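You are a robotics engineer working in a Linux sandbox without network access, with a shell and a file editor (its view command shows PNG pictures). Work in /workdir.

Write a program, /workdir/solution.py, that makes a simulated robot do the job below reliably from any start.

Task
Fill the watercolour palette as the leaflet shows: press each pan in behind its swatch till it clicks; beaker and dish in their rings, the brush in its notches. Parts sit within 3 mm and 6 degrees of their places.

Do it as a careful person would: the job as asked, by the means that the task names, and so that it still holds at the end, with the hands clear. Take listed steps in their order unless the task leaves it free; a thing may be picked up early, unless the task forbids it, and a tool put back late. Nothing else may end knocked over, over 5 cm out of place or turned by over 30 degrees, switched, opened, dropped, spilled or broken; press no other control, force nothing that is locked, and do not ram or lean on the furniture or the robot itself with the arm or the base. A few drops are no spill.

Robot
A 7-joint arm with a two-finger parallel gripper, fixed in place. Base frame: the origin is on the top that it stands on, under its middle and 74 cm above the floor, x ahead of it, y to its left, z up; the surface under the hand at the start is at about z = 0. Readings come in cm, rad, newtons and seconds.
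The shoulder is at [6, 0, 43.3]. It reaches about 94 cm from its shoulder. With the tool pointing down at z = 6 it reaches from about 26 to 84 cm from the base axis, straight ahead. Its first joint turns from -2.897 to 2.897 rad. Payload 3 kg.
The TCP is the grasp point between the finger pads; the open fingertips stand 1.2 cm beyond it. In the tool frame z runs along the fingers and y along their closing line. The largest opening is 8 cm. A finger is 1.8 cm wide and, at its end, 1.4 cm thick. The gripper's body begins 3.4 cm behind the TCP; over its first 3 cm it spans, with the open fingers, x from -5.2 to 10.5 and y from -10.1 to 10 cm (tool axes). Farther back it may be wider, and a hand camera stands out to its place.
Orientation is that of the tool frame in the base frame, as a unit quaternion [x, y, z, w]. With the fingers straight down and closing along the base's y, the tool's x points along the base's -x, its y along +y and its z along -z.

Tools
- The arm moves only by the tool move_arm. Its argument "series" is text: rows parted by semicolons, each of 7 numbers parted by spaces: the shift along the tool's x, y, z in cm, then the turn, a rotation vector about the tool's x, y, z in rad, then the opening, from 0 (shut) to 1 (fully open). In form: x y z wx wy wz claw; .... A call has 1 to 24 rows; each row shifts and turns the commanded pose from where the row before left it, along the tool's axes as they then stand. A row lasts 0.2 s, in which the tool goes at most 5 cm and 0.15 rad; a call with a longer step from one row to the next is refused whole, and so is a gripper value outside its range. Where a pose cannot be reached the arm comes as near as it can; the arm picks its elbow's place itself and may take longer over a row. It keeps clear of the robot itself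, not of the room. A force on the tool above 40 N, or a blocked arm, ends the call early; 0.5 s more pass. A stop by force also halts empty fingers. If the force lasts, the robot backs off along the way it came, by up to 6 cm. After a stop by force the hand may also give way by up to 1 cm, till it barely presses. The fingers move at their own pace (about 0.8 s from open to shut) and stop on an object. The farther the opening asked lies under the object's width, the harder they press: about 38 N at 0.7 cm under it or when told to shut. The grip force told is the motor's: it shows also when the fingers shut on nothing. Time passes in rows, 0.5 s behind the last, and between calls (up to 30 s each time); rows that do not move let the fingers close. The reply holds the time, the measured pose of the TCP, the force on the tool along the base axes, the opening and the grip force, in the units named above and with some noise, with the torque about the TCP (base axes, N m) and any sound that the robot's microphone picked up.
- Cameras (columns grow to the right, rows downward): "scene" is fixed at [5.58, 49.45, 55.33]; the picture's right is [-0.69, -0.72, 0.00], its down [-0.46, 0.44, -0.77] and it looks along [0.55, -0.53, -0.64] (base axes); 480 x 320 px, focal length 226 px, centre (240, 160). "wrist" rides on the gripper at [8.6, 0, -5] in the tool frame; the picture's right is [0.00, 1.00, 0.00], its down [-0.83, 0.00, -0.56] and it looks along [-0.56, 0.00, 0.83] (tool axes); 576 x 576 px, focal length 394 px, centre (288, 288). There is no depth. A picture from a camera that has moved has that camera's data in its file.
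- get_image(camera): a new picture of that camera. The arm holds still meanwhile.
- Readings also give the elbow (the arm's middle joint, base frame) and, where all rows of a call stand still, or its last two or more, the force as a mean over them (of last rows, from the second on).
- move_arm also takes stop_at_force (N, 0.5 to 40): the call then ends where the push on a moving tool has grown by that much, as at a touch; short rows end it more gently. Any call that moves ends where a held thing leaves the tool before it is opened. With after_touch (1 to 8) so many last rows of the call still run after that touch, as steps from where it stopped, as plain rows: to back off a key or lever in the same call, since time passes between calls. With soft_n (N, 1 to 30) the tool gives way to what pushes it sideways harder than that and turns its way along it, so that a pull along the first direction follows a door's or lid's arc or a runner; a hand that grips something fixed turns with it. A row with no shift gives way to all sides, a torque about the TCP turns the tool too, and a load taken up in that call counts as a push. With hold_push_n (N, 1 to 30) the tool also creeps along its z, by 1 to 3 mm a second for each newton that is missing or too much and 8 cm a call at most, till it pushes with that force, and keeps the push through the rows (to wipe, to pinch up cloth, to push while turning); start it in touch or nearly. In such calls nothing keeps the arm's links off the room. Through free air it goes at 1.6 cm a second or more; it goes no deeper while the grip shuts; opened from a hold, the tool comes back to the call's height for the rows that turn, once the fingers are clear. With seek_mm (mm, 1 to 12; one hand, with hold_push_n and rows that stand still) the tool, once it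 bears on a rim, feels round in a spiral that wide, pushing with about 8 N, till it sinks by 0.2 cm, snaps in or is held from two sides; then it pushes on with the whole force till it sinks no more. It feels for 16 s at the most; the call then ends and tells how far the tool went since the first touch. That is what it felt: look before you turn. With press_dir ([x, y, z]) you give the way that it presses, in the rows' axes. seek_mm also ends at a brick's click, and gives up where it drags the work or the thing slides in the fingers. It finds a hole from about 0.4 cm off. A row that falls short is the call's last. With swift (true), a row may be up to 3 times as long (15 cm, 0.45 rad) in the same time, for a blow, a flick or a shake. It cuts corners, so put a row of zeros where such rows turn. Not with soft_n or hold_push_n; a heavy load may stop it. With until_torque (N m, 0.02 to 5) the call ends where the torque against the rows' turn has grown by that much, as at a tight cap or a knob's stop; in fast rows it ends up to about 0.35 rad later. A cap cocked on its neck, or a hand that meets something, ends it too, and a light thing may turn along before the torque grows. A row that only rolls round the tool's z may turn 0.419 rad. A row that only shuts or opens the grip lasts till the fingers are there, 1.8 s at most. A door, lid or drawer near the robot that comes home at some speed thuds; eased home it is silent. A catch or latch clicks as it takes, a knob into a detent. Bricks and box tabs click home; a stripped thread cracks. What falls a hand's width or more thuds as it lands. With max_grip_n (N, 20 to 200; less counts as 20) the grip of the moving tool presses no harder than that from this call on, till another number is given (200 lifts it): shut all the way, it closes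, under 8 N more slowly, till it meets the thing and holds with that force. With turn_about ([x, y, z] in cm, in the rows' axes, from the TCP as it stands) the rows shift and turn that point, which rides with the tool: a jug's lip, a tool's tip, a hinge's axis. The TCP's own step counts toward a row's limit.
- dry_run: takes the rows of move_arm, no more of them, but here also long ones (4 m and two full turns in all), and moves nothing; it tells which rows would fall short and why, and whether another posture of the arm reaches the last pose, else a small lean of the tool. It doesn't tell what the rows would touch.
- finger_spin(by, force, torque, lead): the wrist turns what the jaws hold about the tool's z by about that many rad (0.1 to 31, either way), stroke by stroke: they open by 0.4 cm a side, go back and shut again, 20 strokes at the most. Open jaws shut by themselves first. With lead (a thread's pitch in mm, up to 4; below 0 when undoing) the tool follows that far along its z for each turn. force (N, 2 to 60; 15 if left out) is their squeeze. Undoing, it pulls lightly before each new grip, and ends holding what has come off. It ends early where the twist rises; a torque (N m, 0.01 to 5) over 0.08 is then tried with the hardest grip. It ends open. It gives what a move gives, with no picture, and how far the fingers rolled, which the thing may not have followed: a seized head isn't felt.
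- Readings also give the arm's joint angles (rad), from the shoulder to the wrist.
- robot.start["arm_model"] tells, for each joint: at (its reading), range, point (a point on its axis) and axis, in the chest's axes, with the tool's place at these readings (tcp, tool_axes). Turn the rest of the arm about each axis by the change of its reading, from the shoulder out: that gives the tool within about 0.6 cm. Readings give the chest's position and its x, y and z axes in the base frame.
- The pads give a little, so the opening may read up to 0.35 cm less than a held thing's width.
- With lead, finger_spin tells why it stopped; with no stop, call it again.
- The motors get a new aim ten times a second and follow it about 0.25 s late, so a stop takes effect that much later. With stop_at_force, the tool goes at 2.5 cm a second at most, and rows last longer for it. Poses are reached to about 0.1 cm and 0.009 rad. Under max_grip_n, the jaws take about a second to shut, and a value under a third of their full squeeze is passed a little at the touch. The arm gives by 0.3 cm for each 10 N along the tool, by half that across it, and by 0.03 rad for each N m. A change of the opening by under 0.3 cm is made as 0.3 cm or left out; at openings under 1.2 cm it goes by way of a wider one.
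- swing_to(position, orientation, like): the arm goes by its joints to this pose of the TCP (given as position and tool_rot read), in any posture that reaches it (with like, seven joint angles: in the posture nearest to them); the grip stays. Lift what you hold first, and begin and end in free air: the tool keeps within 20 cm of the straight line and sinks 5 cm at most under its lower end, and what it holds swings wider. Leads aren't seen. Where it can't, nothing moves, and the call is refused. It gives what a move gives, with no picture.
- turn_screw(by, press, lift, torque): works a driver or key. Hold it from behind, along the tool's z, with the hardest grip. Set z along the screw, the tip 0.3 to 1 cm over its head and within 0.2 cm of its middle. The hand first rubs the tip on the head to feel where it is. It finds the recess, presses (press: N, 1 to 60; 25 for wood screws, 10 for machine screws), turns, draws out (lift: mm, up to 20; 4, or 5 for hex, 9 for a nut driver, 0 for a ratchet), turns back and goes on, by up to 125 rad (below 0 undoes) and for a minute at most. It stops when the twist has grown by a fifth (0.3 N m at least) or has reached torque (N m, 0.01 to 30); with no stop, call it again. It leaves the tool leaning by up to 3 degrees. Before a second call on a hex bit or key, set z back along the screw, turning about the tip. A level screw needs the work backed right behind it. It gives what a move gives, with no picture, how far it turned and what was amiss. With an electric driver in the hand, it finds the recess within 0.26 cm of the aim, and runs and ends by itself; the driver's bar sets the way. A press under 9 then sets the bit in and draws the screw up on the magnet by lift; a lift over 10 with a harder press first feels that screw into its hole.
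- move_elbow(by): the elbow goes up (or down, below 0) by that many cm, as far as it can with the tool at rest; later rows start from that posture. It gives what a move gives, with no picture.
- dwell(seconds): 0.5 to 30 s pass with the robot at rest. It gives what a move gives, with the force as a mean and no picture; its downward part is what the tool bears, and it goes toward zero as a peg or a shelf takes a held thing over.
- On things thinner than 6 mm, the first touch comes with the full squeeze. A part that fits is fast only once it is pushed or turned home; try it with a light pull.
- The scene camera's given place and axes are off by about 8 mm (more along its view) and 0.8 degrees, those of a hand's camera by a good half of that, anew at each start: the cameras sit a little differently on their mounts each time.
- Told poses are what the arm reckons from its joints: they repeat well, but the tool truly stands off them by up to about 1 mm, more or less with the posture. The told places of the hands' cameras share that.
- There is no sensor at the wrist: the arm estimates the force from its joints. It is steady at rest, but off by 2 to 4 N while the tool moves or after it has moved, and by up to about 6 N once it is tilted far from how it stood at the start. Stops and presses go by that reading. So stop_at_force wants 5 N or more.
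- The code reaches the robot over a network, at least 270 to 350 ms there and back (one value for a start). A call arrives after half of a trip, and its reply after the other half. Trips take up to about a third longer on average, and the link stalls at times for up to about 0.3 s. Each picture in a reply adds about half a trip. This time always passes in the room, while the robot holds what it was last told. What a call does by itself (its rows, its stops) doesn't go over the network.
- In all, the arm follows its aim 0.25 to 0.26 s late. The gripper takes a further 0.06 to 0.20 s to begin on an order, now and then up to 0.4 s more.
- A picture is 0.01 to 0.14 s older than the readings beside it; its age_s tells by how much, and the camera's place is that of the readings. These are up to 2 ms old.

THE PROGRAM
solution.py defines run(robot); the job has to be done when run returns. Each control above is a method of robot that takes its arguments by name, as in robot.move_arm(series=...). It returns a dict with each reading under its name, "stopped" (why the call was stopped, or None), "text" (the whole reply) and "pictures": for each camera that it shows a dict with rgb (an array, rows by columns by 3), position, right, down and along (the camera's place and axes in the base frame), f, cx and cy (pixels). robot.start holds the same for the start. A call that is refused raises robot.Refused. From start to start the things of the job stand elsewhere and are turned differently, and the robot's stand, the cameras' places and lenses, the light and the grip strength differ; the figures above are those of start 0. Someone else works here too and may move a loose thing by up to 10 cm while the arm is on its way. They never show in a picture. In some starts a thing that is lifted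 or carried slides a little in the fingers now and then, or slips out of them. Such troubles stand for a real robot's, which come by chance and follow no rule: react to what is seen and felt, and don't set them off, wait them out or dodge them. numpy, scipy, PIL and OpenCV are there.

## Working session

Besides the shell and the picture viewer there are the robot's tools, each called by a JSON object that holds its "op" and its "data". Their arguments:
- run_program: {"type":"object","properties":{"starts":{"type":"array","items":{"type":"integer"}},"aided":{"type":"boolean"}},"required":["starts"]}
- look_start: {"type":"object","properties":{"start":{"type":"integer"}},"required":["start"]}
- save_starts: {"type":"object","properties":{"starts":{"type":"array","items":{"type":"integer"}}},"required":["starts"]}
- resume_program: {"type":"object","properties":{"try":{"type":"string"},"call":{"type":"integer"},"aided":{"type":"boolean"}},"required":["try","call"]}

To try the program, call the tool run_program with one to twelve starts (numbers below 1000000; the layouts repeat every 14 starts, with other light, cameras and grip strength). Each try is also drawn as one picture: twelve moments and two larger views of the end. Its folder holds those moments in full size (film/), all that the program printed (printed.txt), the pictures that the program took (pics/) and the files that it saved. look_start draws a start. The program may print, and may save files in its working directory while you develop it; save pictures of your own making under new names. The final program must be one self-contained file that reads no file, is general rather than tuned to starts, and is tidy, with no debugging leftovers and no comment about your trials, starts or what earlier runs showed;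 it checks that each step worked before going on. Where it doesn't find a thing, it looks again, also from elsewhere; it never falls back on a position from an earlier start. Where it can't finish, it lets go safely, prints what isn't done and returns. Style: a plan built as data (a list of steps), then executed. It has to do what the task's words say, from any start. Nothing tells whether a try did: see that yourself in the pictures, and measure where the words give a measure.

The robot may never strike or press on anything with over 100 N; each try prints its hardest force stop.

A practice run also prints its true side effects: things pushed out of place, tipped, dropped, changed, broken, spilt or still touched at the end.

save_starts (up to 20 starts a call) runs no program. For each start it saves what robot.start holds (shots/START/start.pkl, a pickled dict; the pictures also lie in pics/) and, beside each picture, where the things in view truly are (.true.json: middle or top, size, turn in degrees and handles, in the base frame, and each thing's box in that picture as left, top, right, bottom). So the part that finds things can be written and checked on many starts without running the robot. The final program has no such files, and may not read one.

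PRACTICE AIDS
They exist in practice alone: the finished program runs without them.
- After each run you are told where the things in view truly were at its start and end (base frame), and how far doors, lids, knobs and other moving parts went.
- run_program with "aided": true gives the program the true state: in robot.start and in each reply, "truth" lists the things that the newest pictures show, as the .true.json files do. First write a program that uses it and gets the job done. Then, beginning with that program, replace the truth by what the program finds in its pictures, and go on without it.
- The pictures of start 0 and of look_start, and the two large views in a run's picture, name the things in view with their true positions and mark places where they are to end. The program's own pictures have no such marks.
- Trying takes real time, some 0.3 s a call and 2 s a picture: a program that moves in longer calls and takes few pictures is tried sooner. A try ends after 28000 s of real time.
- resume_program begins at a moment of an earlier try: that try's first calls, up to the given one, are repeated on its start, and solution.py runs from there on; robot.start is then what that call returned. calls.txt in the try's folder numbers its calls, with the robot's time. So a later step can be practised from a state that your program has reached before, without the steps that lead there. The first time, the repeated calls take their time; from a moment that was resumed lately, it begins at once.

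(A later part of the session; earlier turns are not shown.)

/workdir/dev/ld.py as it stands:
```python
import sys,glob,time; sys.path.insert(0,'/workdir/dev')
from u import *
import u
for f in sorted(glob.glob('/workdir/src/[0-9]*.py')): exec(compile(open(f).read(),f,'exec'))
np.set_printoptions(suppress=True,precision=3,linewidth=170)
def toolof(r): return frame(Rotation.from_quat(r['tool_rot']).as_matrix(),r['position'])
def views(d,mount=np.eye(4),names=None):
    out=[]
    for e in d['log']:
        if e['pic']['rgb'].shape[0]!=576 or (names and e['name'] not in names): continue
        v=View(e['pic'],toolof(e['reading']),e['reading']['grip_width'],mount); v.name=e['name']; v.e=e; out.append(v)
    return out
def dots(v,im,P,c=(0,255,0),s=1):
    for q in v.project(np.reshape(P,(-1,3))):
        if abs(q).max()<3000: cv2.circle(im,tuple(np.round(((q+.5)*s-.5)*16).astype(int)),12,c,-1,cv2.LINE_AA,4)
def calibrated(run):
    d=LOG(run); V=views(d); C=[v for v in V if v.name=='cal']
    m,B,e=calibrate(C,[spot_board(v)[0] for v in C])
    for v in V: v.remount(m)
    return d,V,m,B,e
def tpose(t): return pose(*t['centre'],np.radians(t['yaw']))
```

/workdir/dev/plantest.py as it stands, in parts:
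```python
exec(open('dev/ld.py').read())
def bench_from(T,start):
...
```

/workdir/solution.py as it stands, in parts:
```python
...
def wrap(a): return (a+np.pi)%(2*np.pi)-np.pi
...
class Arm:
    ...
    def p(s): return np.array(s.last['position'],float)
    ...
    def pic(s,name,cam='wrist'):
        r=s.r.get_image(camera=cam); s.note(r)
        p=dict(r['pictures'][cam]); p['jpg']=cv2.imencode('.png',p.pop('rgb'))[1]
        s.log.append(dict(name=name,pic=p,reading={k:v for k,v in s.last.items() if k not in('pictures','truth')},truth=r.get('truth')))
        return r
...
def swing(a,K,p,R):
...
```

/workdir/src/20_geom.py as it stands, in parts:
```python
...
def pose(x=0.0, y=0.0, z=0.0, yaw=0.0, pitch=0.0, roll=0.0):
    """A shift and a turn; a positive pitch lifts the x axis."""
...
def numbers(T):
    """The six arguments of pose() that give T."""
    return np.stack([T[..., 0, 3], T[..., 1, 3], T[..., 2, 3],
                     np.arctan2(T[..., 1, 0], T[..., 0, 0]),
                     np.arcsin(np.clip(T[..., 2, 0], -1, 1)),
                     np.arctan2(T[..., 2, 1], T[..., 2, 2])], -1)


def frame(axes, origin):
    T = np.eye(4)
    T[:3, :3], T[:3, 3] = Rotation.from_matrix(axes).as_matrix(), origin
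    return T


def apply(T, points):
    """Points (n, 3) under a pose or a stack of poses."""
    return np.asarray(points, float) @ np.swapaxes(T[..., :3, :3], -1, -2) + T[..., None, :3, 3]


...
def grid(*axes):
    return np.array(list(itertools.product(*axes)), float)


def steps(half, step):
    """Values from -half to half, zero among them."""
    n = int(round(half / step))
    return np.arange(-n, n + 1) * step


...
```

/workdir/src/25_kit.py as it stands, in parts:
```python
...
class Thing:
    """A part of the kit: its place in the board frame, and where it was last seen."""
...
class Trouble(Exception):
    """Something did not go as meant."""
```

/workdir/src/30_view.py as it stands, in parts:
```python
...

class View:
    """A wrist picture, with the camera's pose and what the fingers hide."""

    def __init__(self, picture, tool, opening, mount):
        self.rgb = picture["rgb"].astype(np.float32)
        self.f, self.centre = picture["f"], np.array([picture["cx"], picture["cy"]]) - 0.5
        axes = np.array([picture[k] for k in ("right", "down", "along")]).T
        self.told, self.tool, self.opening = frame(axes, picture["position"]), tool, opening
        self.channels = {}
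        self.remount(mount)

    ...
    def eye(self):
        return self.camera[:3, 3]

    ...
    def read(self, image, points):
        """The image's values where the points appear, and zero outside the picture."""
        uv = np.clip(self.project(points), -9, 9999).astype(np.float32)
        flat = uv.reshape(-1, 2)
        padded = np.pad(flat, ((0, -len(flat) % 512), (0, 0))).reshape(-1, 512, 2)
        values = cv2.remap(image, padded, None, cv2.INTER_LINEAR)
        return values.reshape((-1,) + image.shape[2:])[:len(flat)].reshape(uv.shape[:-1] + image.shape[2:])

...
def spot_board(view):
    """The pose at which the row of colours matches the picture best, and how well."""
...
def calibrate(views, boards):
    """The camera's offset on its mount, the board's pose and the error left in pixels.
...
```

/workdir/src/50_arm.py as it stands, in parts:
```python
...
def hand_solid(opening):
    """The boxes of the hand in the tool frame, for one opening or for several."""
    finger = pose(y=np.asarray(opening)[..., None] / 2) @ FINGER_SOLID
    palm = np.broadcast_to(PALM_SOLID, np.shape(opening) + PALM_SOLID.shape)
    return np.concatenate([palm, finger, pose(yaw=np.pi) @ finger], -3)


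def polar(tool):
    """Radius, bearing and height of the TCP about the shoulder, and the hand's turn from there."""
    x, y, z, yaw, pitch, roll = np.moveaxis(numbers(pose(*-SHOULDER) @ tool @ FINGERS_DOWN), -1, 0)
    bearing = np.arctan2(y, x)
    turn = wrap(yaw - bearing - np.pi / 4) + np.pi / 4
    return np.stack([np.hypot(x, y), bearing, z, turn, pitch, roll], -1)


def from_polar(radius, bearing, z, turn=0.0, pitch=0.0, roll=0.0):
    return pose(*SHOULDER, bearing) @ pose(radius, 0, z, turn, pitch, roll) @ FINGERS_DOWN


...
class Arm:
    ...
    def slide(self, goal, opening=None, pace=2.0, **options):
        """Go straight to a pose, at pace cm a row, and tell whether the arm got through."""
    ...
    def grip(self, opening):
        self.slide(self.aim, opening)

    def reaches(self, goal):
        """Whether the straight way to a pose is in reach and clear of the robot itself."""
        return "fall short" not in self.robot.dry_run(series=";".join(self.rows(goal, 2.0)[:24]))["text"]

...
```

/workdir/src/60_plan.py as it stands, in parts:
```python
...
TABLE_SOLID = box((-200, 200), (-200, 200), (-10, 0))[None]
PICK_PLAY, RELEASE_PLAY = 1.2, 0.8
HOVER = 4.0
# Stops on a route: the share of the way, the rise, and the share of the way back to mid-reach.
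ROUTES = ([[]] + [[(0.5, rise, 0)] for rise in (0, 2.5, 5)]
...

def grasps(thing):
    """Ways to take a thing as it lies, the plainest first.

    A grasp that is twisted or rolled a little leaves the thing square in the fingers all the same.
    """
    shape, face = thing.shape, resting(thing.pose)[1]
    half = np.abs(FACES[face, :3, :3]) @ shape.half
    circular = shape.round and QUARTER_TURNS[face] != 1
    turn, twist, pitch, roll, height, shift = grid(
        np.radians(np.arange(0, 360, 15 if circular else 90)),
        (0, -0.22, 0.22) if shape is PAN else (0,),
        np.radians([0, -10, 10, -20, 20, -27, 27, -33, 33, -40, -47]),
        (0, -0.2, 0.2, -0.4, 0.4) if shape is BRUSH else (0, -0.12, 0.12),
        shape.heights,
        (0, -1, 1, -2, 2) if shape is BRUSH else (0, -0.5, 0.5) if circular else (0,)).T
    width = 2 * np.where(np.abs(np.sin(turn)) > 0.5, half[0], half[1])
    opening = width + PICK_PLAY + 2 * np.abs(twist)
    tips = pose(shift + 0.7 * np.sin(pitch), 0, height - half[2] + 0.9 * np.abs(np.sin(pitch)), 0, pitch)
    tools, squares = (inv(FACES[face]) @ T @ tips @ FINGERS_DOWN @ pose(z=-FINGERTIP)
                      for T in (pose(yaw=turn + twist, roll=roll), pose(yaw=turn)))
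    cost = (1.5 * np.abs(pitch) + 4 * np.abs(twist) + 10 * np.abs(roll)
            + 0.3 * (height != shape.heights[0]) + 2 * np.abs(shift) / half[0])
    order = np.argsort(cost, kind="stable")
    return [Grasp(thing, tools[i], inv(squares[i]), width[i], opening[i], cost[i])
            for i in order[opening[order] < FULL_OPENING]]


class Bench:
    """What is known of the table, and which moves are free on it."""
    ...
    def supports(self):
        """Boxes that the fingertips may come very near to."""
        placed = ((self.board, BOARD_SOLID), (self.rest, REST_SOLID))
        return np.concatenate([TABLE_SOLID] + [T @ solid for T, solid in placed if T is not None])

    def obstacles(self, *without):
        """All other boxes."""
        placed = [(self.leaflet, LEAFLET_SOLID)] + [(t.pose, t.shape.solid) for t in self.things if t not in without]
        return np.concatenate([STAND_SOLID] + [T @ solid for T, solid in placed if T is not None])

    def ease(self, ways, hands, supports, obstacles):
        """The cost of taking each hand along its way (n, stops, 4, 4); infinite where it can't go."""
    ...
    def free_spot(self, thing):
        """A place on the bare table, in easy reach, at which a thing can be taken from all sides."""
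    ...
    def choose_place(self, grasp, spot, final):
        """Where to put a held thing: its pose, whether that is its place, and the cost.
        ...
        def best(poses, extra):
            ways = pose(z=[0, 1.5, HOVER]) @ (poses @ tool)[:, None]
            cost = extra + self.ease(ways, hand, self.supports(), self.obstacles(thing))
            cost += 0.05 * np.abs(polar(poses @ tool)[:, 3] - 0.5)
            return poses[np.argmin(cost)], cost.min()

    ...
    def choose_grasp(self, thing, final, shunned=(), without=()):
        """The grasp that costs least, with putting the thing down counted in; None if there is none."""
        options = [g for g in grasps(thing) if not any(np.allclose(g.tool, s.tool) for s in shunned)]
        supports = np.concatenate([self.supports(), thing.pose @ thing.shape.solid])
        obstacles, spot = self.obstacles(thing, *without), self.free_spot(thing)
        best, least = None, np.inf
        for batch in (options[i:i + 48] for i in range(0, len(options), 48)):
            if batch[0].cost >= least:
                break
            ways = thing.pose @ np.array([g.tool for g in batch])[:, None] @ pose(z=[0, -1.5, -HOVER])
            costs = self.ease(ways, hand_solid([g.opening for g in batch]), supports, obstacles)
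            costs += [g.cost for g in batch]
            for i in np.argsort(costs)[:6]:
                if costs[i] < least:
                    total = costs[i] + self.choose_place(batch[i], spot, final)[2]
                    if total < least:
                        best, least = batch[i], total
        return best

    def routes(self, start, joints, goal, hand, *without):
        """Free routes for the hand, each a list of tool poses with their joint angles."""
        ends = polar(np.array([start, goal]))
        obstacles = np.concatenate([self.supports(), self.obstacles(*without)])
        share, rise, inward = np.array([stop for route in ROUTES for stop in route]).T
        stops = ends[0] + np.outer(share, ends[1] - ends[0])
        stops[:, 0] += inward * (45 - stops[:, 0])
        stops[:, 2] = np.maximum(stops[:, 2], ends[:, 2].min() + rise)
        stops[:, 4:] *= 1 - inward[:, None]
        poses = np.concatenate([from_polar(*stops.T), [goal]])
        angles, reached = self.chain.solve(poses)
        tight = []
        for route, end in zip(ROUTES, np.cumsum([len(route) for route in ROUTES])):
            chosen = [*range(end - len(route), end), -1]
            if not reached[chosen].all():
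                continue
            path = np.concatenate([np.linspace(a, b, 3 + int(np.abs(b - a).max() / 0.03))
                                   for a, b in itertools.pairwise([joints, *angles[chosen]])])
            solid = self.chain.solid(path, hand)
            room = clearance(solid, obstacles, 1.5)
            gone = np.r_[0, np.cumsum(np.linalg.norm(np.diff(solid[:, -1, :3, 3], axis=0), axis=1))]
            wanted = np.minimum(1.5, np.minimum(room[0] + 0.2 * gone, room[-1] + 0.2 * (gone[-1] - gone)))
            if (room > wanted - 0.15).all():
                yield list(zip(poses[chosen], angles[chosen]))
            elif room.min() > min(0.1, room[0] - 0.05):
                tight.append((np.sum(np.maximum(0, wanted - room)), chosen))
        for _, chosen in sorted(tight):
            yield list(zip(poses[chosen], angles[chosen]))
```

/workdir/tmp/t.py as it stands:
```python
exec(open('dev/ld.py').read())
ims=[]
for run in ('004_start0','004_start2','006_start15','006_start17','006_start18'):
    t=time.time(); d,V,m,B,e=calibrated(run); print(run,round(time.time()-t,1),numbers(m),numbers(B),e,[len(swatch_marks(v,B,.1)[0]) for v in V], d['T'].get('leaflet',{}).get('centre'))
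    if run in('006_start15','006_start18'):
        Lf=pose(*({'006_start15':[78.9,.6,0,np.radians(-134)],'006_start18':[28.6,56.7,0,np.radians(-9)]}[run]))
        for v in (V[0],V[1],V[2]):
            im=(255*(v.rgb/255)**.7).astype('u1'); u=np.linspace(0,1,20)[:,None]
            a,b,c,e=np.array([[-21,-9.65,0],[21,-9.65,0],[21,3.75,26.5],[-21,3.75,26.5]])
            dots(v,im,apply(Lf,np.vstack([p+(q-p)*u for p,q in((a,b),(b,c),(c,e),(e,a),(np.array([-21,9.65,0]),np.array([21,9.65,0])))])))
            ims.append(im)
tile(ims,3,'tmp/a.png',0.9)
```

```bash
cd /workdir && python - <<'E'
s=open('src/60_plan.py').read()
s=s.replace('''HOVER = 4.0
''','''CARRY_LEVEL = 6.0
''')
s=s.replace('''def grasps(thing):''','''def over(T, solid, along=(0, 0, 1)):
    """A pose moved in a direction until its solid is at the level of carrying, or by 2 cm at least."""
    boxes = T @ solid
    lowest = (boxes[:, 2, 3] - np.abs(boxes[:, 2, :3]).sum(1)).min()
    return pose(*np.multiply(along, max(2.0, CARRY_LEVEL - lowest) / along[2])) @ T


def grasps(thing):''')
s=s.replace("pose(z=[0, 1.5, HOVER])","pose(z=[0, 1.5, 4.2])").replace("pose(z=[0, -1.5, -HOVER])","pose(z=[0, -1.5, -3.5, -CARRY_LEVEL])")
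s=s.replace('''        obstacles = np.concatenate([self.supports(), self.obstacles(*without)])
        share''','''        obstacles = np.concatenate([pose(z=CARRY_LEVEL - 2) @ TABLE_SOLID, self.obstacles(*without)])
        share''')
open('src/60_plan.py','w').write(s)
s=open('src/30_view.py').read()
s=s.replace('''    def __init__(self, picture, tool, opening, mount):''','''    def __init__(self, picture, in_tool, opening, mount):''')
s=s.replace('''        axes = np.array([picture[k] for k in ("right", "down", "along")]).T
        self.told, self.tool, self.opening = frame(axes, picture["position"]), tool, opening
''','''        self.told = told_camera(picture)
        self.tool, self.opening = self.told @ inv(in_tool), opening
''')
s=s.replace('''class View:''','''def told_camera(picture):
    return frame(np.transpose([picture[k] for k in ("right", "down", "along")]), picture["position"])


class View:''')
open('src/30_view.py','w').write(s)
s=open('dev/ld.py').read()
s=s.replace("v=View(e['pic'],toolof(e['reading']),e['reading']['grip_width'],mount)","v=View(e['pic'],inv(toolof(d['start']))@told_camera(d['start']['pictures']['wrist']),e['reading']['grip_width'],mount)")
s=s.replace("[0-9]*.py')): exec","[0-9]*.py')): exec")
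open('dev/ld.py','w').write(s)
E
cat > src/80_job.py <<'E'


# ---------------------------------------------------------------------------------------
# The job
# ---------------------------------------------------------------------------------------

# The steps in the leaflet's order: the thing, its shape and its place in the board frame.
PLAN = ([(f"{colour} pan", PAN, pose(x, y, 0.7)) for colour, (x, y, _) in zip(PAINTS, BAYS)]
        + [("beaker", BEAKER, pose(9.8, 5.8, 2.6)),
           ("dish", DISH, pose(9.8, -1.8, 1.0)),
           ("brush", BRUSH, pose(-0.4, -7.8, 1.35))])
TRIES = 8
# Views of the swatches for calibration: the turn from their bearing, the pitch and the distance.
CALIBRATION_VIEWS = ((0, -0.3, 38), (-1.2, -0.3, 23), (0, -0.1, 20), (1.5, -0.3, 23))


class Job:
    def __init__(self, robot):
        self.robot, self.arm = robot, Arm(robot)
        self.things = [Thing(*step) for step in PLAN]
        self.bench = Bench(self.arm.chain, self.things)
        self.in_tool = inv(self.arm.tool) @ told_camera(robot.start["pictures"]["wrist"])
        self.mount = np.eye(4)
        self.grasp = None

    # Moving and looking

    def look(self):
        picture = self.robot.get_image(camera="wrist")["pictures"]["wrist"]
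        return View(picture, self.in_tool, self.arm.width, self.mount)

    def travel(self, goal):
        """Go through free air to a pose of the tool."""
        arm, grasp = self.arm, self.grasp
        hand, carried = hand_solid(arm.width), ()
        if grasp:
            hand, carried = np.concatenate([hand, grasp.held @ grasp.thing.shape.solid]), (grasp.thing,)
        route = next(self.bench.routes(arm.tool, arm.joints, goal, hand, *carried), None)
        if route is None:
            raise Trouble("there is no free route")
        for tool, joints in route:
            through = arm.swing(tool, joints)
            self.check_hold()
            if not through:
                raise Trouble(f"the arm was stopped ({arm.stopped})")

    def check_hold(self):
        if self.grasp and self.arm.width < self.grasp.width - 0.6:
            self.grasp = None
            raise Trouble("it is not in the fingers")

    def aimed(self, target, distance, turn, pitch):
        """The tool's pose that puts a point in the middle of the picture."""
        heading = polar(pose(*target))[1] + turn
        return pose(*target, heading, pitch) @ FINGERS_DOWN @ pose(*-apply(self.in_tool, [(0, 0, distance)])[0])

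    # Finding things

    def find_board(self):
        arm, bench = self.arm, self.bench
        arm.slide(pose(z=max(0, 38 - arm.tool[2, 3])) @ arm.tool, pace=4)
        first = polar(arm.tool)[1]
        for bearing in first + np.array([0, 0.8, -0.8, 1.5, -1.5]):
            self.travel(from_polar(44, np.clip(bearing, -2, 2), 42, 0, -0.25))
            board, match = spot_board(self.look())
            if match > 0.85:
                break
        else:
            raise Trouble("the board is not to be seen")
        bench.board = board
        bench.leaflet = board @ pose(-2.5, 12, -BOARD_TOP, roll=LEAFLET_LEAN)
        views = []
        for turn, pitch, distance in CALIBRATION_VIEWS:
            self.travel(self.aimed(apply(board, SWATCHES).mean(0), distance, turn, pitch))
            views.append(self.look())
        self.mount, bench.board, error = calibrate(views, [spot_board(view)[0] for view in views])
        if error > 0.8:
            raise Trouble("the camera could not be calibrated")
        return views

    def sweep(self):
        """Views from high up of the table on all sides of the board."""
        radius, bearing = polar(self.bench.board @ pose(*grid(steps(46, 4), steps(20, 4) - 4).T))[:, :2].T
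        bearing = bearing[(radius > 25) & (radius < 88) & (np.abs(bearing) < 2.2)]
        first, last = bearing.min() + 0.2, bearing.max() - 0.2
        views = []
        for bearing in np.linspace(first, last, int((last - first) / 0.5) + 2):
            self.travel(from_polar(47, bearing, 40, 0, -0.42))
            views.append(self.look())
        return views

    # Taking and putting

    def take(self, thing, final):
        arm, bench, shunned = self.arm, self.bench, []
        for _ in range(6):
            grasp = bench.choose_grasp(thing, final, shunned)
            if grasp is None:
                raise Trouble("there is no way to take it")
            planned = thing.pose @ grasp.tool
            fingers = hand_solid(grasp.opening)[len(PALM_SOLID):]
            self.travel(over(planned, fingers, -planned[:3, 2]))
            self.watch(thing)
            pick = thing.pose @ grasp.tool
            if np.abs(pick - planned).max() > 0.6:
                continue
            near = pick @ pose(z=-1.0 - 2 * thing.shape.half[2] + thing.shape.heights[0])
            arm.slide(near, grasp.opening)
            self.watch(thing)
            planned, pick = pick, thing.pose @ grasp.tool
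            if np.abs(pick - planned).max() < 0.4:
                if arm.reaches(pick):
                    break
                shunned.append(grasp)
            arm.slide(over(planned, fingers, -planned[:3, 2]))
        else:
            raise Trouble("no grasp came about")
        arm.slide(pick @ pose(z=-0.3 - 2 * thing.shape.half[2] + thing.shape.heights[0]))
        if not arm.slide(pick, pace=0.4, stop_at_force=12):
            raise Trouble("the fingers met something")
        arm.grip(0)
        self.grasp = grasp
        self.check_hold()
        arm.slide(over(pick, grasp.held @ thing.shape.solid, -pick[:3, 2]))
        self.check_hold()

    def put(self, final):
        arm, bench, grasp = self.arm, self.bench, self.grasp
        thing = grasp.thing
        spot = bench.free_spot(thing)
        place, final, _ = bench.choose_place(grasp, spot, final)
        self.travel(over(place, thing.shape.solid) @ inv(grasp.held))
        self.measure_hold()
        place, final, _ = bench.choose_place(grasp, spot, final)
        tool = place @ inv(grasp.held)
        arm.slide(pose(z=1.6) @ tool)
        self.check_hold()
        miss = (pose(z=1.6) @ tool - arm.tool)[:3, 3]
        arm.slide(pose(*miss[:2], -0.25) @ tool, pace=0.25, stop_at_force=7)
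        self.check_hold()
        if final and thing.shape is PAN:
            self.press()
        arm.slide(arm.tool)
        arm.grip(grasp.width + RELEASE_PLAY)
        self.grasp, thing.pose = None, place
        arm.slide(pose(z=7) @ arm.aim)
        self.watch(thing)
        return final

    def press(self):
        arm = self.arm
        start = arm.tool
        for depth in (0.5, 0.8, 1.0, 1.2):
            arm.slide(pose(z=-depth) @ start, pace=0.2)
            if arm.clicked or arm.push > 28:
                break

    def step(self, thing):
        for _ in range(TRIES):
            try:
                self.take(thing, True)
                if self.put(True):
                    thing.done = True
                    return
            except Trouble as trouble:
                print(f"{thing.name}: {trouble}")
                self.recover(thing)
        raise Trouble(f"the {thing.name} could not be put in its place")


def run(robot):
    job = Job(robot)
    job.survey()
    for thing in job.things:
        job.step(thing)
E
cat > dev/tail_log.py <<'E'


# ---- dev tail: logging ----
import pickle, sys, time, traceback
NAMES={**{f'{c} pan':f'{c} paint pan' for c in PAINTS},'beaker':'water beaker','dish':'porcelain dish','brush':'mop brush'}
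class Spy:
    def __init__(s,robot):
        s._r=robot; s.start=robot.start; s.Refused=robot.Refused; s.last=robot.start; s.log=[]; s.T={}; s.calls=[]; s.fresh={}; s.job=None; s.n=0
        s.note(robot.start)
    def note(s,r):
        s.fresh={t['name']:t for t in r.get('truth') or []}; s.T.update(s.fresh)
    def __getattr__(s,name):
        f=getattr(s._r,name)
        def g(**k):
            who=[]; fr=sys._getframe(1)
            while fr and fr.f_code.co_name!='run': who.append(fr.f_code.co_name); fr=fr.f_back
            s.n+=1
            try: r=f(**k)
            except s.Refused as x:
                s.calls.append(f'{s.n} {name} {"<".join(who[:3])} REFUSED {x}'); raise
            if name=='get_image':
                s.note(r); p=dict(r['pictures'][k['camera']]); p['jpg']=cv2.imencode('.png',p.pop('rgb'))[1]; j=s.job
                s.log.append(dict(name=who[1],who=who,n=s.n,pic=p,reading={k:v for k,v in s.last.items() if k not in('pictures','truth')},truth=r.get('truth'),
                    mount=j.mount,board=j.bench.board,leaflet=j.bench.leaflet,poses={t.name:t.pose for t in j.things},done=[t.name for t in j.things if t.done],
                    grasp=j.grasp and (j.grasp.thing.name,j.grasp.held.copy(),j.grasp.width),current=getattr(j,'current',None)))
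                s.calls.append(f'{s.n} picture {len(s.log)-1} {"<".join(who[1:4])}')
            elif name=='dry_run': s.calls.append(f'{s.n} dry {r["text"][:150]}')
            else:
                s.last=r
                x=[l for l in r['text'].split('\n') if not l.startswith(('t:','position','tool_rot','wrist_force','torque','grip_','joint','elbow','chest','stops so','mean force'))]
                s.calls.append(f"{s.n} {r['t']:.0f}s {name[:5]} {'<'.join(who[:3])} p={r['position']} F={r['wrist_force']} w={r['grip_width']} g={r['grip_force']} q3={r['joint angles'][2]:.2f} {' | '.join(x)}")
            return r
        return g
_print=print; _spy=[None]
def print(*a):
    _print(*a)
    if _spy[0]: _spy[0].calls.append('## '+' '.join(map(str,a)))
_init=Job.__init__; _step=Job.step; _run=run
def init(s,robot): _init(s,robot); robot.job=s
def step(s,t): s.current=t.name; s.robot.calls.append('== '+t.name); return _step(s,t)
Job.__init__=init; Job.step=step
def run(robot):
    spy=_spy[0]=Spy(robot); t0=time.time()
    try: _run(spy)
    except Exception: _print(traceback.format_exc()[-900:])
    finally:
        pickle.dump(dict(log=spy.log,T=spy.T,start=dict(robot.start)),open('log.pkl','wb')); open('trace.txt','w').write('\n'.join(spy.calls)+'\n')
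        _print('real %.0f s, cpu %.0f s'%(time.time()-t0,time.process_time()))
E
cat > dev/tail_truth.py <<'E'


# ---- dev tail: truth instead of sight ----
def tpose(t): return pose(*t['centre'],np.radians(t['yaw']))
def take_truth(s):
    T=s.robot.T; b=s.bench
    for t in s.things:
        if NAMES[t.name] in T and not (s.grasp and s.grasp.thing is t):
            t.pose=tpose(T[NAMES[t.name]]); b.table_points.append(t.pose[:2,3])
    if 'leaflet' in T: b.leaflet=tpose(T['leaflet'])@pose(0,-9.65,-13.3,roll=LEAFLET_LEAN)
    if 'spare brush rest' in T: b.rest=tpose(T['spare brush rest'])@pose(0.6,0,0.7)
def survey(s):
    s.find_board(); s.sweep(); take_truth(s)
    for t in s.things:
        if t.pose is None:
            print('unseen',t.name)
    todo=[t for t in s.things if t.pose is not None]
    while todo:
        P=np.array([t.pose[:3,3] for t in todo]); D=np.linalg.norm(P[:,None]-P,axis=2)<13; k=D.sum(1).argmax(); c=P[D[k]].mean(0)
        todo=[t for t,d in zip(todo,D[k]) if not d]
        s.closeup(c)
def closeup(s,c):
    for dist,pitch in ((28,-0.45),(28,-0.2),(28,-0.7),(28,0),(28,-0.9),(36,-0.5),(36,0)):
        tool=s.aimed(c,dist,0,pitch)
        sight=s.in_tool@box((-1,1),(-1,1),(0,dist-6))
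        if np.isfinite(s.bench.ease(tool[None,None],np.concatenate([hand_solid(8),[sight]]),s.bench.supports(),s.bench.obstacles())[0]):
            s.travel(tool); s.look(); take_truth(s); return
    print('no closeup',c)
def watch(s,thing):
    old=thing.pose; s.look(); take_truth(s)
    if NAMES[thing.name] not in s.robot.fresh: print(thing.name,'not in view')
    else:
        t=s.robot.fresh[NAMES[thing.name]]
        if np.linalg.norm(old[:3,3]-thing.pose[:3,3])>0.25 or t['tilt']: print(thing.name,'differs',old[:3,3].round(2),t['centre'],t['yaw'],t['tilt'])
        if thing.shape.round: thing.pose=pose(*t['centre'],numbers(old)[3])
        elif thing.shape is PAN: thing.pose=pose(*t['centre'],numbers(old)[3]+wrap(np.radians(t['yaw'])-numbers(old)[3],np.pi))
def measure_hold(s):
    s.look(); g=s.grasp; t=s.robot.fresh.get(NAMES[g.thing.name])
    if t:
        c=apply(inv(s.arm.tool),[t['centre']])[0]; d=c-g.held[:3,3]
        if abs(d).max()>0.2 or t['tilt']>3: print(g.thing.name,'slid',d.round(2),t['tilt']); g.held[:3,3]=c
def recover(s,thing):
    a=s.arm
    if s.grasp: raise
    a.slide(pose(z=max(0,12-a.tool[2,3]))@a.tool,4.5); s.look(); take_truth(s)
    s.closeup(a.tool[:3,3]*(1,1,0)); print('now',s.robot.T[NAMES[thing.name]])
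    if s.robot.T[NAMES[thing.name]]['tilt']>20: raise
Job.survey,Job.watch,Job.measure_hold,Job.recover,Job.closeup=survey,watch,measure_hold,recover,closeup
E
cat > dev/build.sh <<'E'
#!/bin/bash
# build.sh [tails...]
cd /workdir; cat src/[0-9]*.py > solution.py
for t in "$@"; do cat dev/tail_$t.py >> solution.py; done
python -c "import ast;ast.parse(open('solution.py').read())" && wc -l solution.py
E
chmod +x dev/build.sh; dev/build.sh log truth
```

```text
974 solution.py
```

{"op": "run_program", "data": {"starts": [0], "aided": true}}

```text
start 0: the program ran to its end; ended at 444 s after 320 calls; force stops 0; side effects: none; picture: runs/010_start0/film.png
truly, at the start (base frame, cm): water beaker middle [46.3, -27.5, 2.6], turned -5.0 degrees; porcelain dish middle [46.8, -13.0, 1.0], turned -144.0 degrees; mop brush middle [76.5, 25.5, 1.9], turned -140.0 degrees; yellow paint pan middle [42.8, -6.3, 0.7], turned -108.0 degrees; orange paint pan middle [54.6, 34.0, 0.7], turned -111.0 degrees; red paint pan middle [28.9, -11.6, 0.7], turned -131.0 degrees; pink paint pan middle [66.6, 26.3, 0.7], turned -76.0 degrees; purple paint pan middle [27.3, 6.2, 0.7], turned -135.0 degrees; blue paint pan middle [48.0, 26.4, 0.7], turned -146.0 degrees; teal paint pan middle [72.3, 34.2, 0.7], turned 139.0 degrees; green paint pan middle [34.9, -5.9, 0.7], turned -154.0 degrees; brown paint pan middle [61.4, 38.1, 0.7], turned -165.0 degrees; black paint pan middle [36.9, -12.5, 0.7], turned 50.0 degrees; grey paint pan middle [28.7, 17.3, 0.7], turned -131.0 degrees; white paint pan middle [61.8, 29.7, 0.7], turned -129.0 degrees; palette board middle [53.0, 10.6, 1.8], turned -135.0 degrees
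truly, at the end (base frame, cm): water beaker middle [50.1, -0.5, 4.4], turned 30.0 degrees; porcelain dish middle [44.9, 4.9, 2.8], turned 165.0 degrees; mop brush middle [47.9, 16.4, 3.2], turned -135.0 degrees; yellow paint pan middle [64.8, 14.5, 2.5], turned -135.0 degrees; orange paint pan middle [62.8, 12.5, 2.5], turned -135.0 degrees; red paint pan middle [60.7, 10.4, 2.5], turned -135.0 degrees; pink paint pan middle [58.7, 8.4, 2.5], turned 45.0 degrees; purple paint pan middle [56.6, 6.3, 2.5], turned -135.0 degrees; blue paint pan middle [54.6, 4.3, 2.5], turned 45.0 degrees; teal paint pan middle [59.9, 19.5, 2.5], turned -135.0 degrees; green paint pan middle [57.8, 17.4, 2.5], turned -135.0 degrees; brown paint pan middle [55.8, 15.4, 2.5], turned 45.0 degrees; black paint pan middle [53.7, 13.3, 2.5], turned 45.0 degrees; grey paint pan middle [51.7, 11.3, 2.5], turned -135.0 degrees; white paint pan middle [49.6, 9.2, 2.5], turned -135.0 degrees; palette board middle [53.0, 10.5, 1.8], turned -135.0 degrees
blue pan slid [-0.01 -0.01  0.32] 1
real 402 s, cpu 6 s
```

```bash
cd /workdir && grep -n -E "snap|stopped|heard" runs/010_start0/trace.txt | cut -c1-210 | head -40; sed -n '/== blue/,/== teal/p' runs/010_start0/trace.txt | cut -c1-130; sed -n '/== dish/,$p' runs/010_start0/trace.txt | grep -v swing | cut -c1-150
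```

```text
45:44 66s move_ slide<put<step p=[64.79, 14.57, 3.76] F=[-0.7, 1.8, 2.3] w=3.11 g=38.4 q3=0.01 stopped in row 8: the force on the tool changed by as much as was asked; the commanded pose now lies on the row's l
47:46 69s move_ slide<press<put p=[64.79, 14.6, 3.66] F=[-9.5, -0.5, 18.7] w=3.11 g=38.0 q3=0.01 heard: snap
65:63 91s move_ slide<put<step p=[62.77, 12.5, 3.77] F=[-1.0, 0.6, 3.1] w=3.11 g=38.1 q3=0.01 stopped in row 8: the force on the tool changed by as much as was asked; the commanded pose now lies on the row's li
67:65 94s move_ slide<press<put p=[62.77, 12.52, 3.64] F=[-11.4, -2.2, 20.0] w=3.11 g=38.4 q3=0.01 heard: snap
86:83 119s move_ slide<put<step p=[60.88, 10.62, 4.06] F=[-2.8, -0.7, 1.2] w=3.1 g=37.9 q3=0.00 stopped in row 8: the force on the tool changed by as much as was asked; the commanded pose now lies on the row's 
88:85 122s move_ slide<press<put p=[60.88, 10.63, 3.95] F=[-12.3, -3.5, 19.8] w=3.1 g=37.8 q3=0.00 heard: snap
106:102 147s move_ slide<put<step p=[58.71, 8.43, 3.81] F=[0.7, 2.4, 1.6] w=3.11 g=38.2 q3=0.00 stopped in row 8: the force on the tool changed by as much as was asked; the commanded pose now lies on the row's 
108:104 150s move_ slide<press<put p=[58.7, 8.47, 3.7] F=[-5.1, 2.9, 18.0] w=3.11 g=38.1 q3=0.00 heard: snap
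127:122 172s move_ slide<put<step p=[56.84, 6.51, 4.02] F=[-1.3, 0.1, 0.9] w=3.1 g=38.1 q3=0.01 stopped in row 8: the force on the tool changed by as much as was asked; the commanded pose now lies on the row's 
129:124 175s move_ slide<press<put p=[56.82, 6.56, 3.93] F=[-7.7, -0.5, 19.6] w=3.1 g=38.5 q3=0.01 heard: snap
148:141 202s move_ slide<put<step p=[54.6, 4.31, 4.11] F=[-0.7, 1.5, 1.1] w=3.08 g=37.9 q3=-0.00 stopped in row 8: the force on the tool changed by as much as was asked; the commanded pose now lies on the row's
150:143 204s move_ slide<press<put p=[54.56, 4.29, 3.97] F=[-9.2, 1.1, 19.0] w=3.08 g=38.3 q3=0.00 heard: snap
168:160 228s move_ slide<put<step p=[59.9, 19.54, 3.78] F=[-1.7, 1.1, 1.5] w=2.01 g=38.3 q3=0.01 stopped in row 8: the force on the tool changed by as much as was asked; the commanded pose now lies on the row's
170:162 231s move_ slide<press<put p=[59.88, 19.57, 3.66] F=[-11.1, 0.6, 18.1] w=2.01 g=38.4 q3=0.01 heard: snap
189:180 255s move_ slide<put<step p=[57.88, 17.48, 3.79] F=[-0.2, 1.3, 1.4] w=3.11 g=37.5 q3=0.01 stopped in row 8: the force on the tool changed by as much as was asked; the commanded pose now lies on the row'
191:182 257s move_ slide<press<put p=[57.91, 17.47, 3.65] F=[-6.1, -2.5, 17.7] w=3.11 g=37.3 q3=0.01 heard: snap
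209:199 283s move_ slide<put<step p=[55.8, 15.4, 3.75] F=[-1.3, 0.5, 1.6] w=3.11 g=38.7 q3=0.00 stopped in row 8: the force on the tool changed by as much as was asked; the commanded pose now lies on the row's 
211:201 286s move_ slide<press<put p=[55.82, 15.4, 3.64] F=[-5.9, -1.6, 17.8] w=3.11 g=38.0 q3=0.01 heard: snap
229:218 308s move_ slide<put<step p=[53.82, 13.35, 3.77] F=[-2.7, 1.7, 4.0] w=3.11 g=38.1 q3=0.00 stopped in row 8: the force on the tool changed by as much as was asked; the commanded pose now lies on the row'
231:220 310s move_ slide<press<put p=[53.74, 13.35, 3.64] F=[-7.6, -1.5, 21.5] w=3.11 g=37.7 q3=0.00 heard: snap
249:237 332s move_ slide<put<step p=[51.8, 11.35, 3.91] F=[-0.3, 1.0, 3.1] w=3.1 g=37.9 q3=-0.02 stopped in row 8: the force on the tool changed by as much as was asked; the commanded pose now lies on the row's
251:239 335s move_ slide<press<put p=[51.78, 11.38, 3.79] F=[-8.7, -0.7, 22.1] w=3.1 g=37.8 q3=-0.02 heard: snap
270:257 358s move_ slide<put<step p=[49.64, 9.26, 4.08] F=[-1.8, -0.6, 1.5] w=3.08 g=38.1 q3=-0.00 stopped in row 7: the force on the tool changed by as much as was asked; the commanded pose now lies on the row
272:259 360s move_ slide<press<put p=[49.68, 9.26, 3.95] F=[-5.9, 0.4, 20.1] w=3.08 g=38.2 q3=-0.00 heard: snap
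291:277 386s move_ slide<put<step p=[50.15, -0.51, 5.68] F=[-0.3, -0.1, 2.1] w=4.25 g=37.9 q3=0.00 stopped in row 8: the force on the tool changed by as much as was asked; the commanded pose now lies on the row
313:298 414s move_ slide<put<step p=[44.87, 4.85, 3.75] F=[-0.3, 2.7, 1.9] w=5.18 g=37.8 q3=0.00 stopped in row 8: the force on the tool changed by as much as was asked; the commanded pose now lies on the row's
332:316 440s move_ slide<put<step p=[47.81, 16.29, 3.6] F=[-1.2, -0.9, 1.5] w=1.08 g=37.8 q3=-0.00 stopped in row 8: the force on the tool changed by as much as was asked; the commanded pose now lies on the row
== blue pan
129 184s swing swing<travel<take p=[47.96, 26.45, 7.25] F=[-1.0, 0.6, -0.5] w=4.0 g=0.1 q3=0.03 
130 picture 34 watch<take<step
131 186s move_ slide<take<step p=[48.01, 26.43, 3.6] F=[-2.1, -1.5, 0.3] w=4.4 g=0.0 q3=0.02 
132 picture 35 watch<take<step
133 dry every row is in reach
134 188s move_ slide<take<step p=[47.97, 26.43, 2.95] F=[-0.6, 0.8, 0.6] w=4.4 g=0.1 q3=0.02 
135 189s move_ slide<take<step p=[47.98, 26.43, 1.86] F=[-2.1, -0.4, 2.7] w=4.4 g=0.1 q3=0.02 
136 191s move_ slide<grip<take p=[47.98, 26.43, 1.86] F=[-2.2, -0.7, 2.6] w=3.11 g=38.1 q3=0.02 
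137 193s move_ slide<take<step p=[48.01, 26.46, 7.86] F=[-0.1, 1.2, 1.1] w=3.08 g=37.5 q3=0.03 
138 197s swing swing<travel<put p=[54.58, 4.3, 7.86] F=[0.1, 0.1, 0.0] w=3.08 g=37.2 q3=-0.00 
139 picture 36 measure_hold<put<step
## blue pan slid [-0.01 -0.01  0.32] 1
140 199s move_ slide<put<step p=[54.58, 4.32, 5.66] F=[-0.4, -0.4, 1.2] w=3.08 g=37.9 q3=-0.00 
141 202s move_ slide<put<step p=[54.6, 4.31, 4.11] F=[-0.7, 1.5, 1.1] w=3.08 g=37.9 q3=-0.00 stopped in row 8: the force on the to
142 203s move_ slide<press<put p=[54.62, 4.3, 4.08] F=[-5.2, 0.9, 13.6] w=3.08 g=38.1 q3=-0.00 
143 204s move_ slide<press<put p=[54.56, 4.29, 3.97] F=[-9.2, 1.1, 19.0] w=3.08 g=38.3 q3=0.00 heard: snap
144 205s move_ slide<put<step p=[54.56, 4.29, 3.97] F=[-2.8, 1.5, 2.6] w=3.08 g=38.2 q3=0.00 
145 207s move_ slide<grip<put p=[54.56, 4.3, 3.96] F=[-1.3, 1.3, -1.0] w=3.98 g=0.0 q3=0.00 
146 209s move_ slide<put<step p=[54.49, 4.28, 10.96] F=[0.3, 0.5, 0.5] w=3.98 g=0.0 q3=0.00 
147 picture 37 watch<put<step
== teal pan
== dish
283 picture 66 watch<take<step
284 394s move_ slide<take<step p=[46.81, -13.05, 4.19] F=[-1.1, 1.7, 3.2] w=6.75 g=0.0 q3=0.00 
285 picture 67 watch<take<step
286 dry every row is in reach
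287 396s move_ slide<take<step p=[46.79, -13.08, 3.52] F=[-1.1, -0.9, 2.9] w=6.75 g=0.2 q3=0.00 
288 398s move_ slide<take<step p=[46.8, -13.08, 1.91] F=[-3.2, 2.3, 1.6] w=6.75 g=0.2 q3=0.00 
289 400s move_ slide<grip<take p=[46.8, -13.09, 1.92] F=[-3.1, 2.1, 1.6] w=5.18 g=37.8 q3=0.00 
290 402s move_ slide<take<step p=[46.74, -13.11, 7.84] F=[-1.3, 0.9, 1.0] w=5.18 g=38.0 q3=0.01 
296 picture 68 measure_hold<put<step
297 411s move_ slide<put<step p=[44.81, 4.75, 5.37] F=[0.0, -0.1, -0.9] w=5.18 g=37.8 q3=-0.00 
298 414s move_ slide<put<step p=[44.87, 4.85, 3.75] F=[-0.3, 2.7, 1.9] w=5.18 g=37.8 q3=0.00 stopped in row 8: the force on the tool changed by as muc
299 415s move_ slide<put<step p=[44.87, 4.85, 3.75] F=[0.2, 2.9, 1.4] w=5.18 g=38.1 q3=0.00 
300 416s move_ slide<grip<put p=[44.87, 4.85, 3.74] F=[-0.1, 3.0, 0.9] w=6.28 g=0.1 q3=0.00 
301 417s move_ slide<put<step p=[44.83, 4.85, 10.71] F=[-1.7, 1.7, 0.3] w=6.28 g=0.1 q3=-0.01 
302 picture 69 watch<put<step
== brush
304 picture 70 watch<take<step
305 423s move_ slide<take<step p=[76.51, 25.43, 4.73] F=[-1.2, -2.0, 0.5] w=2.38 g=0.0 q3=0.02 
306 picture 71 watch<take<step
307 dry every row is in reach
308 425s move_ slide<take<step p=[76.5, 25.46, 4.0] F=[-1.0, 0.4, 1.2] w=2.38 g=0.1 q3=0.02 
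309 427s move_ slide<take<step p=[76.47, 25.44, 2.35] F=[-0.1, -0.2, 0.0] w=2.38 g=0.1 q3=0.02 
310 428s move_ slide<grip<take p=[76.47, 25.44, 2.35] F=[-0.1, -0.1, 0.0] w=1.09 g=38.3 q3=0.02 
311 430s move_ slide<take<step p=[76.49, 25.43, 7.05] F=[-0.6, -0.4, 0.4] w=1.09 g=38.0 q3=0.02 
314 picture 72 measure_hold<put<step
315 437s move_ slide<put<step p=[47.81, 16.29, 5.18] F=[-2.0, 0.0, 0.7] w=1.08 g=38.2 q3=-0.00 
316 440s move_ slide<put<step p=[47.81, 16.29, 3.6] F=[-1.2, -0.9, 1.5] w=1.08 g=37.8 q3=-0.00 stopped in row 8: the force on the tool changed by as m
317 440s move_ slide<put<step p=[47.82, 16.3, 3.6] F=[-1.1, -0.7, 1.1] w=1.08 g=37.3 q3=-0.00 
318 442s move_ slide<grip<put p=[47.82, 16.3, 3.59] F=[-1.1, -0.8, 1.1] w=1.98 g=0.1 q3=-0.00 
319 444s move_ slide<put<step p=[47.84, 16.3, 10.62] F=[-0.8, -0.3, 1.4] w=1.98 g=0.0 q3=-0.00 
320 picture 73 watch<put<step
```

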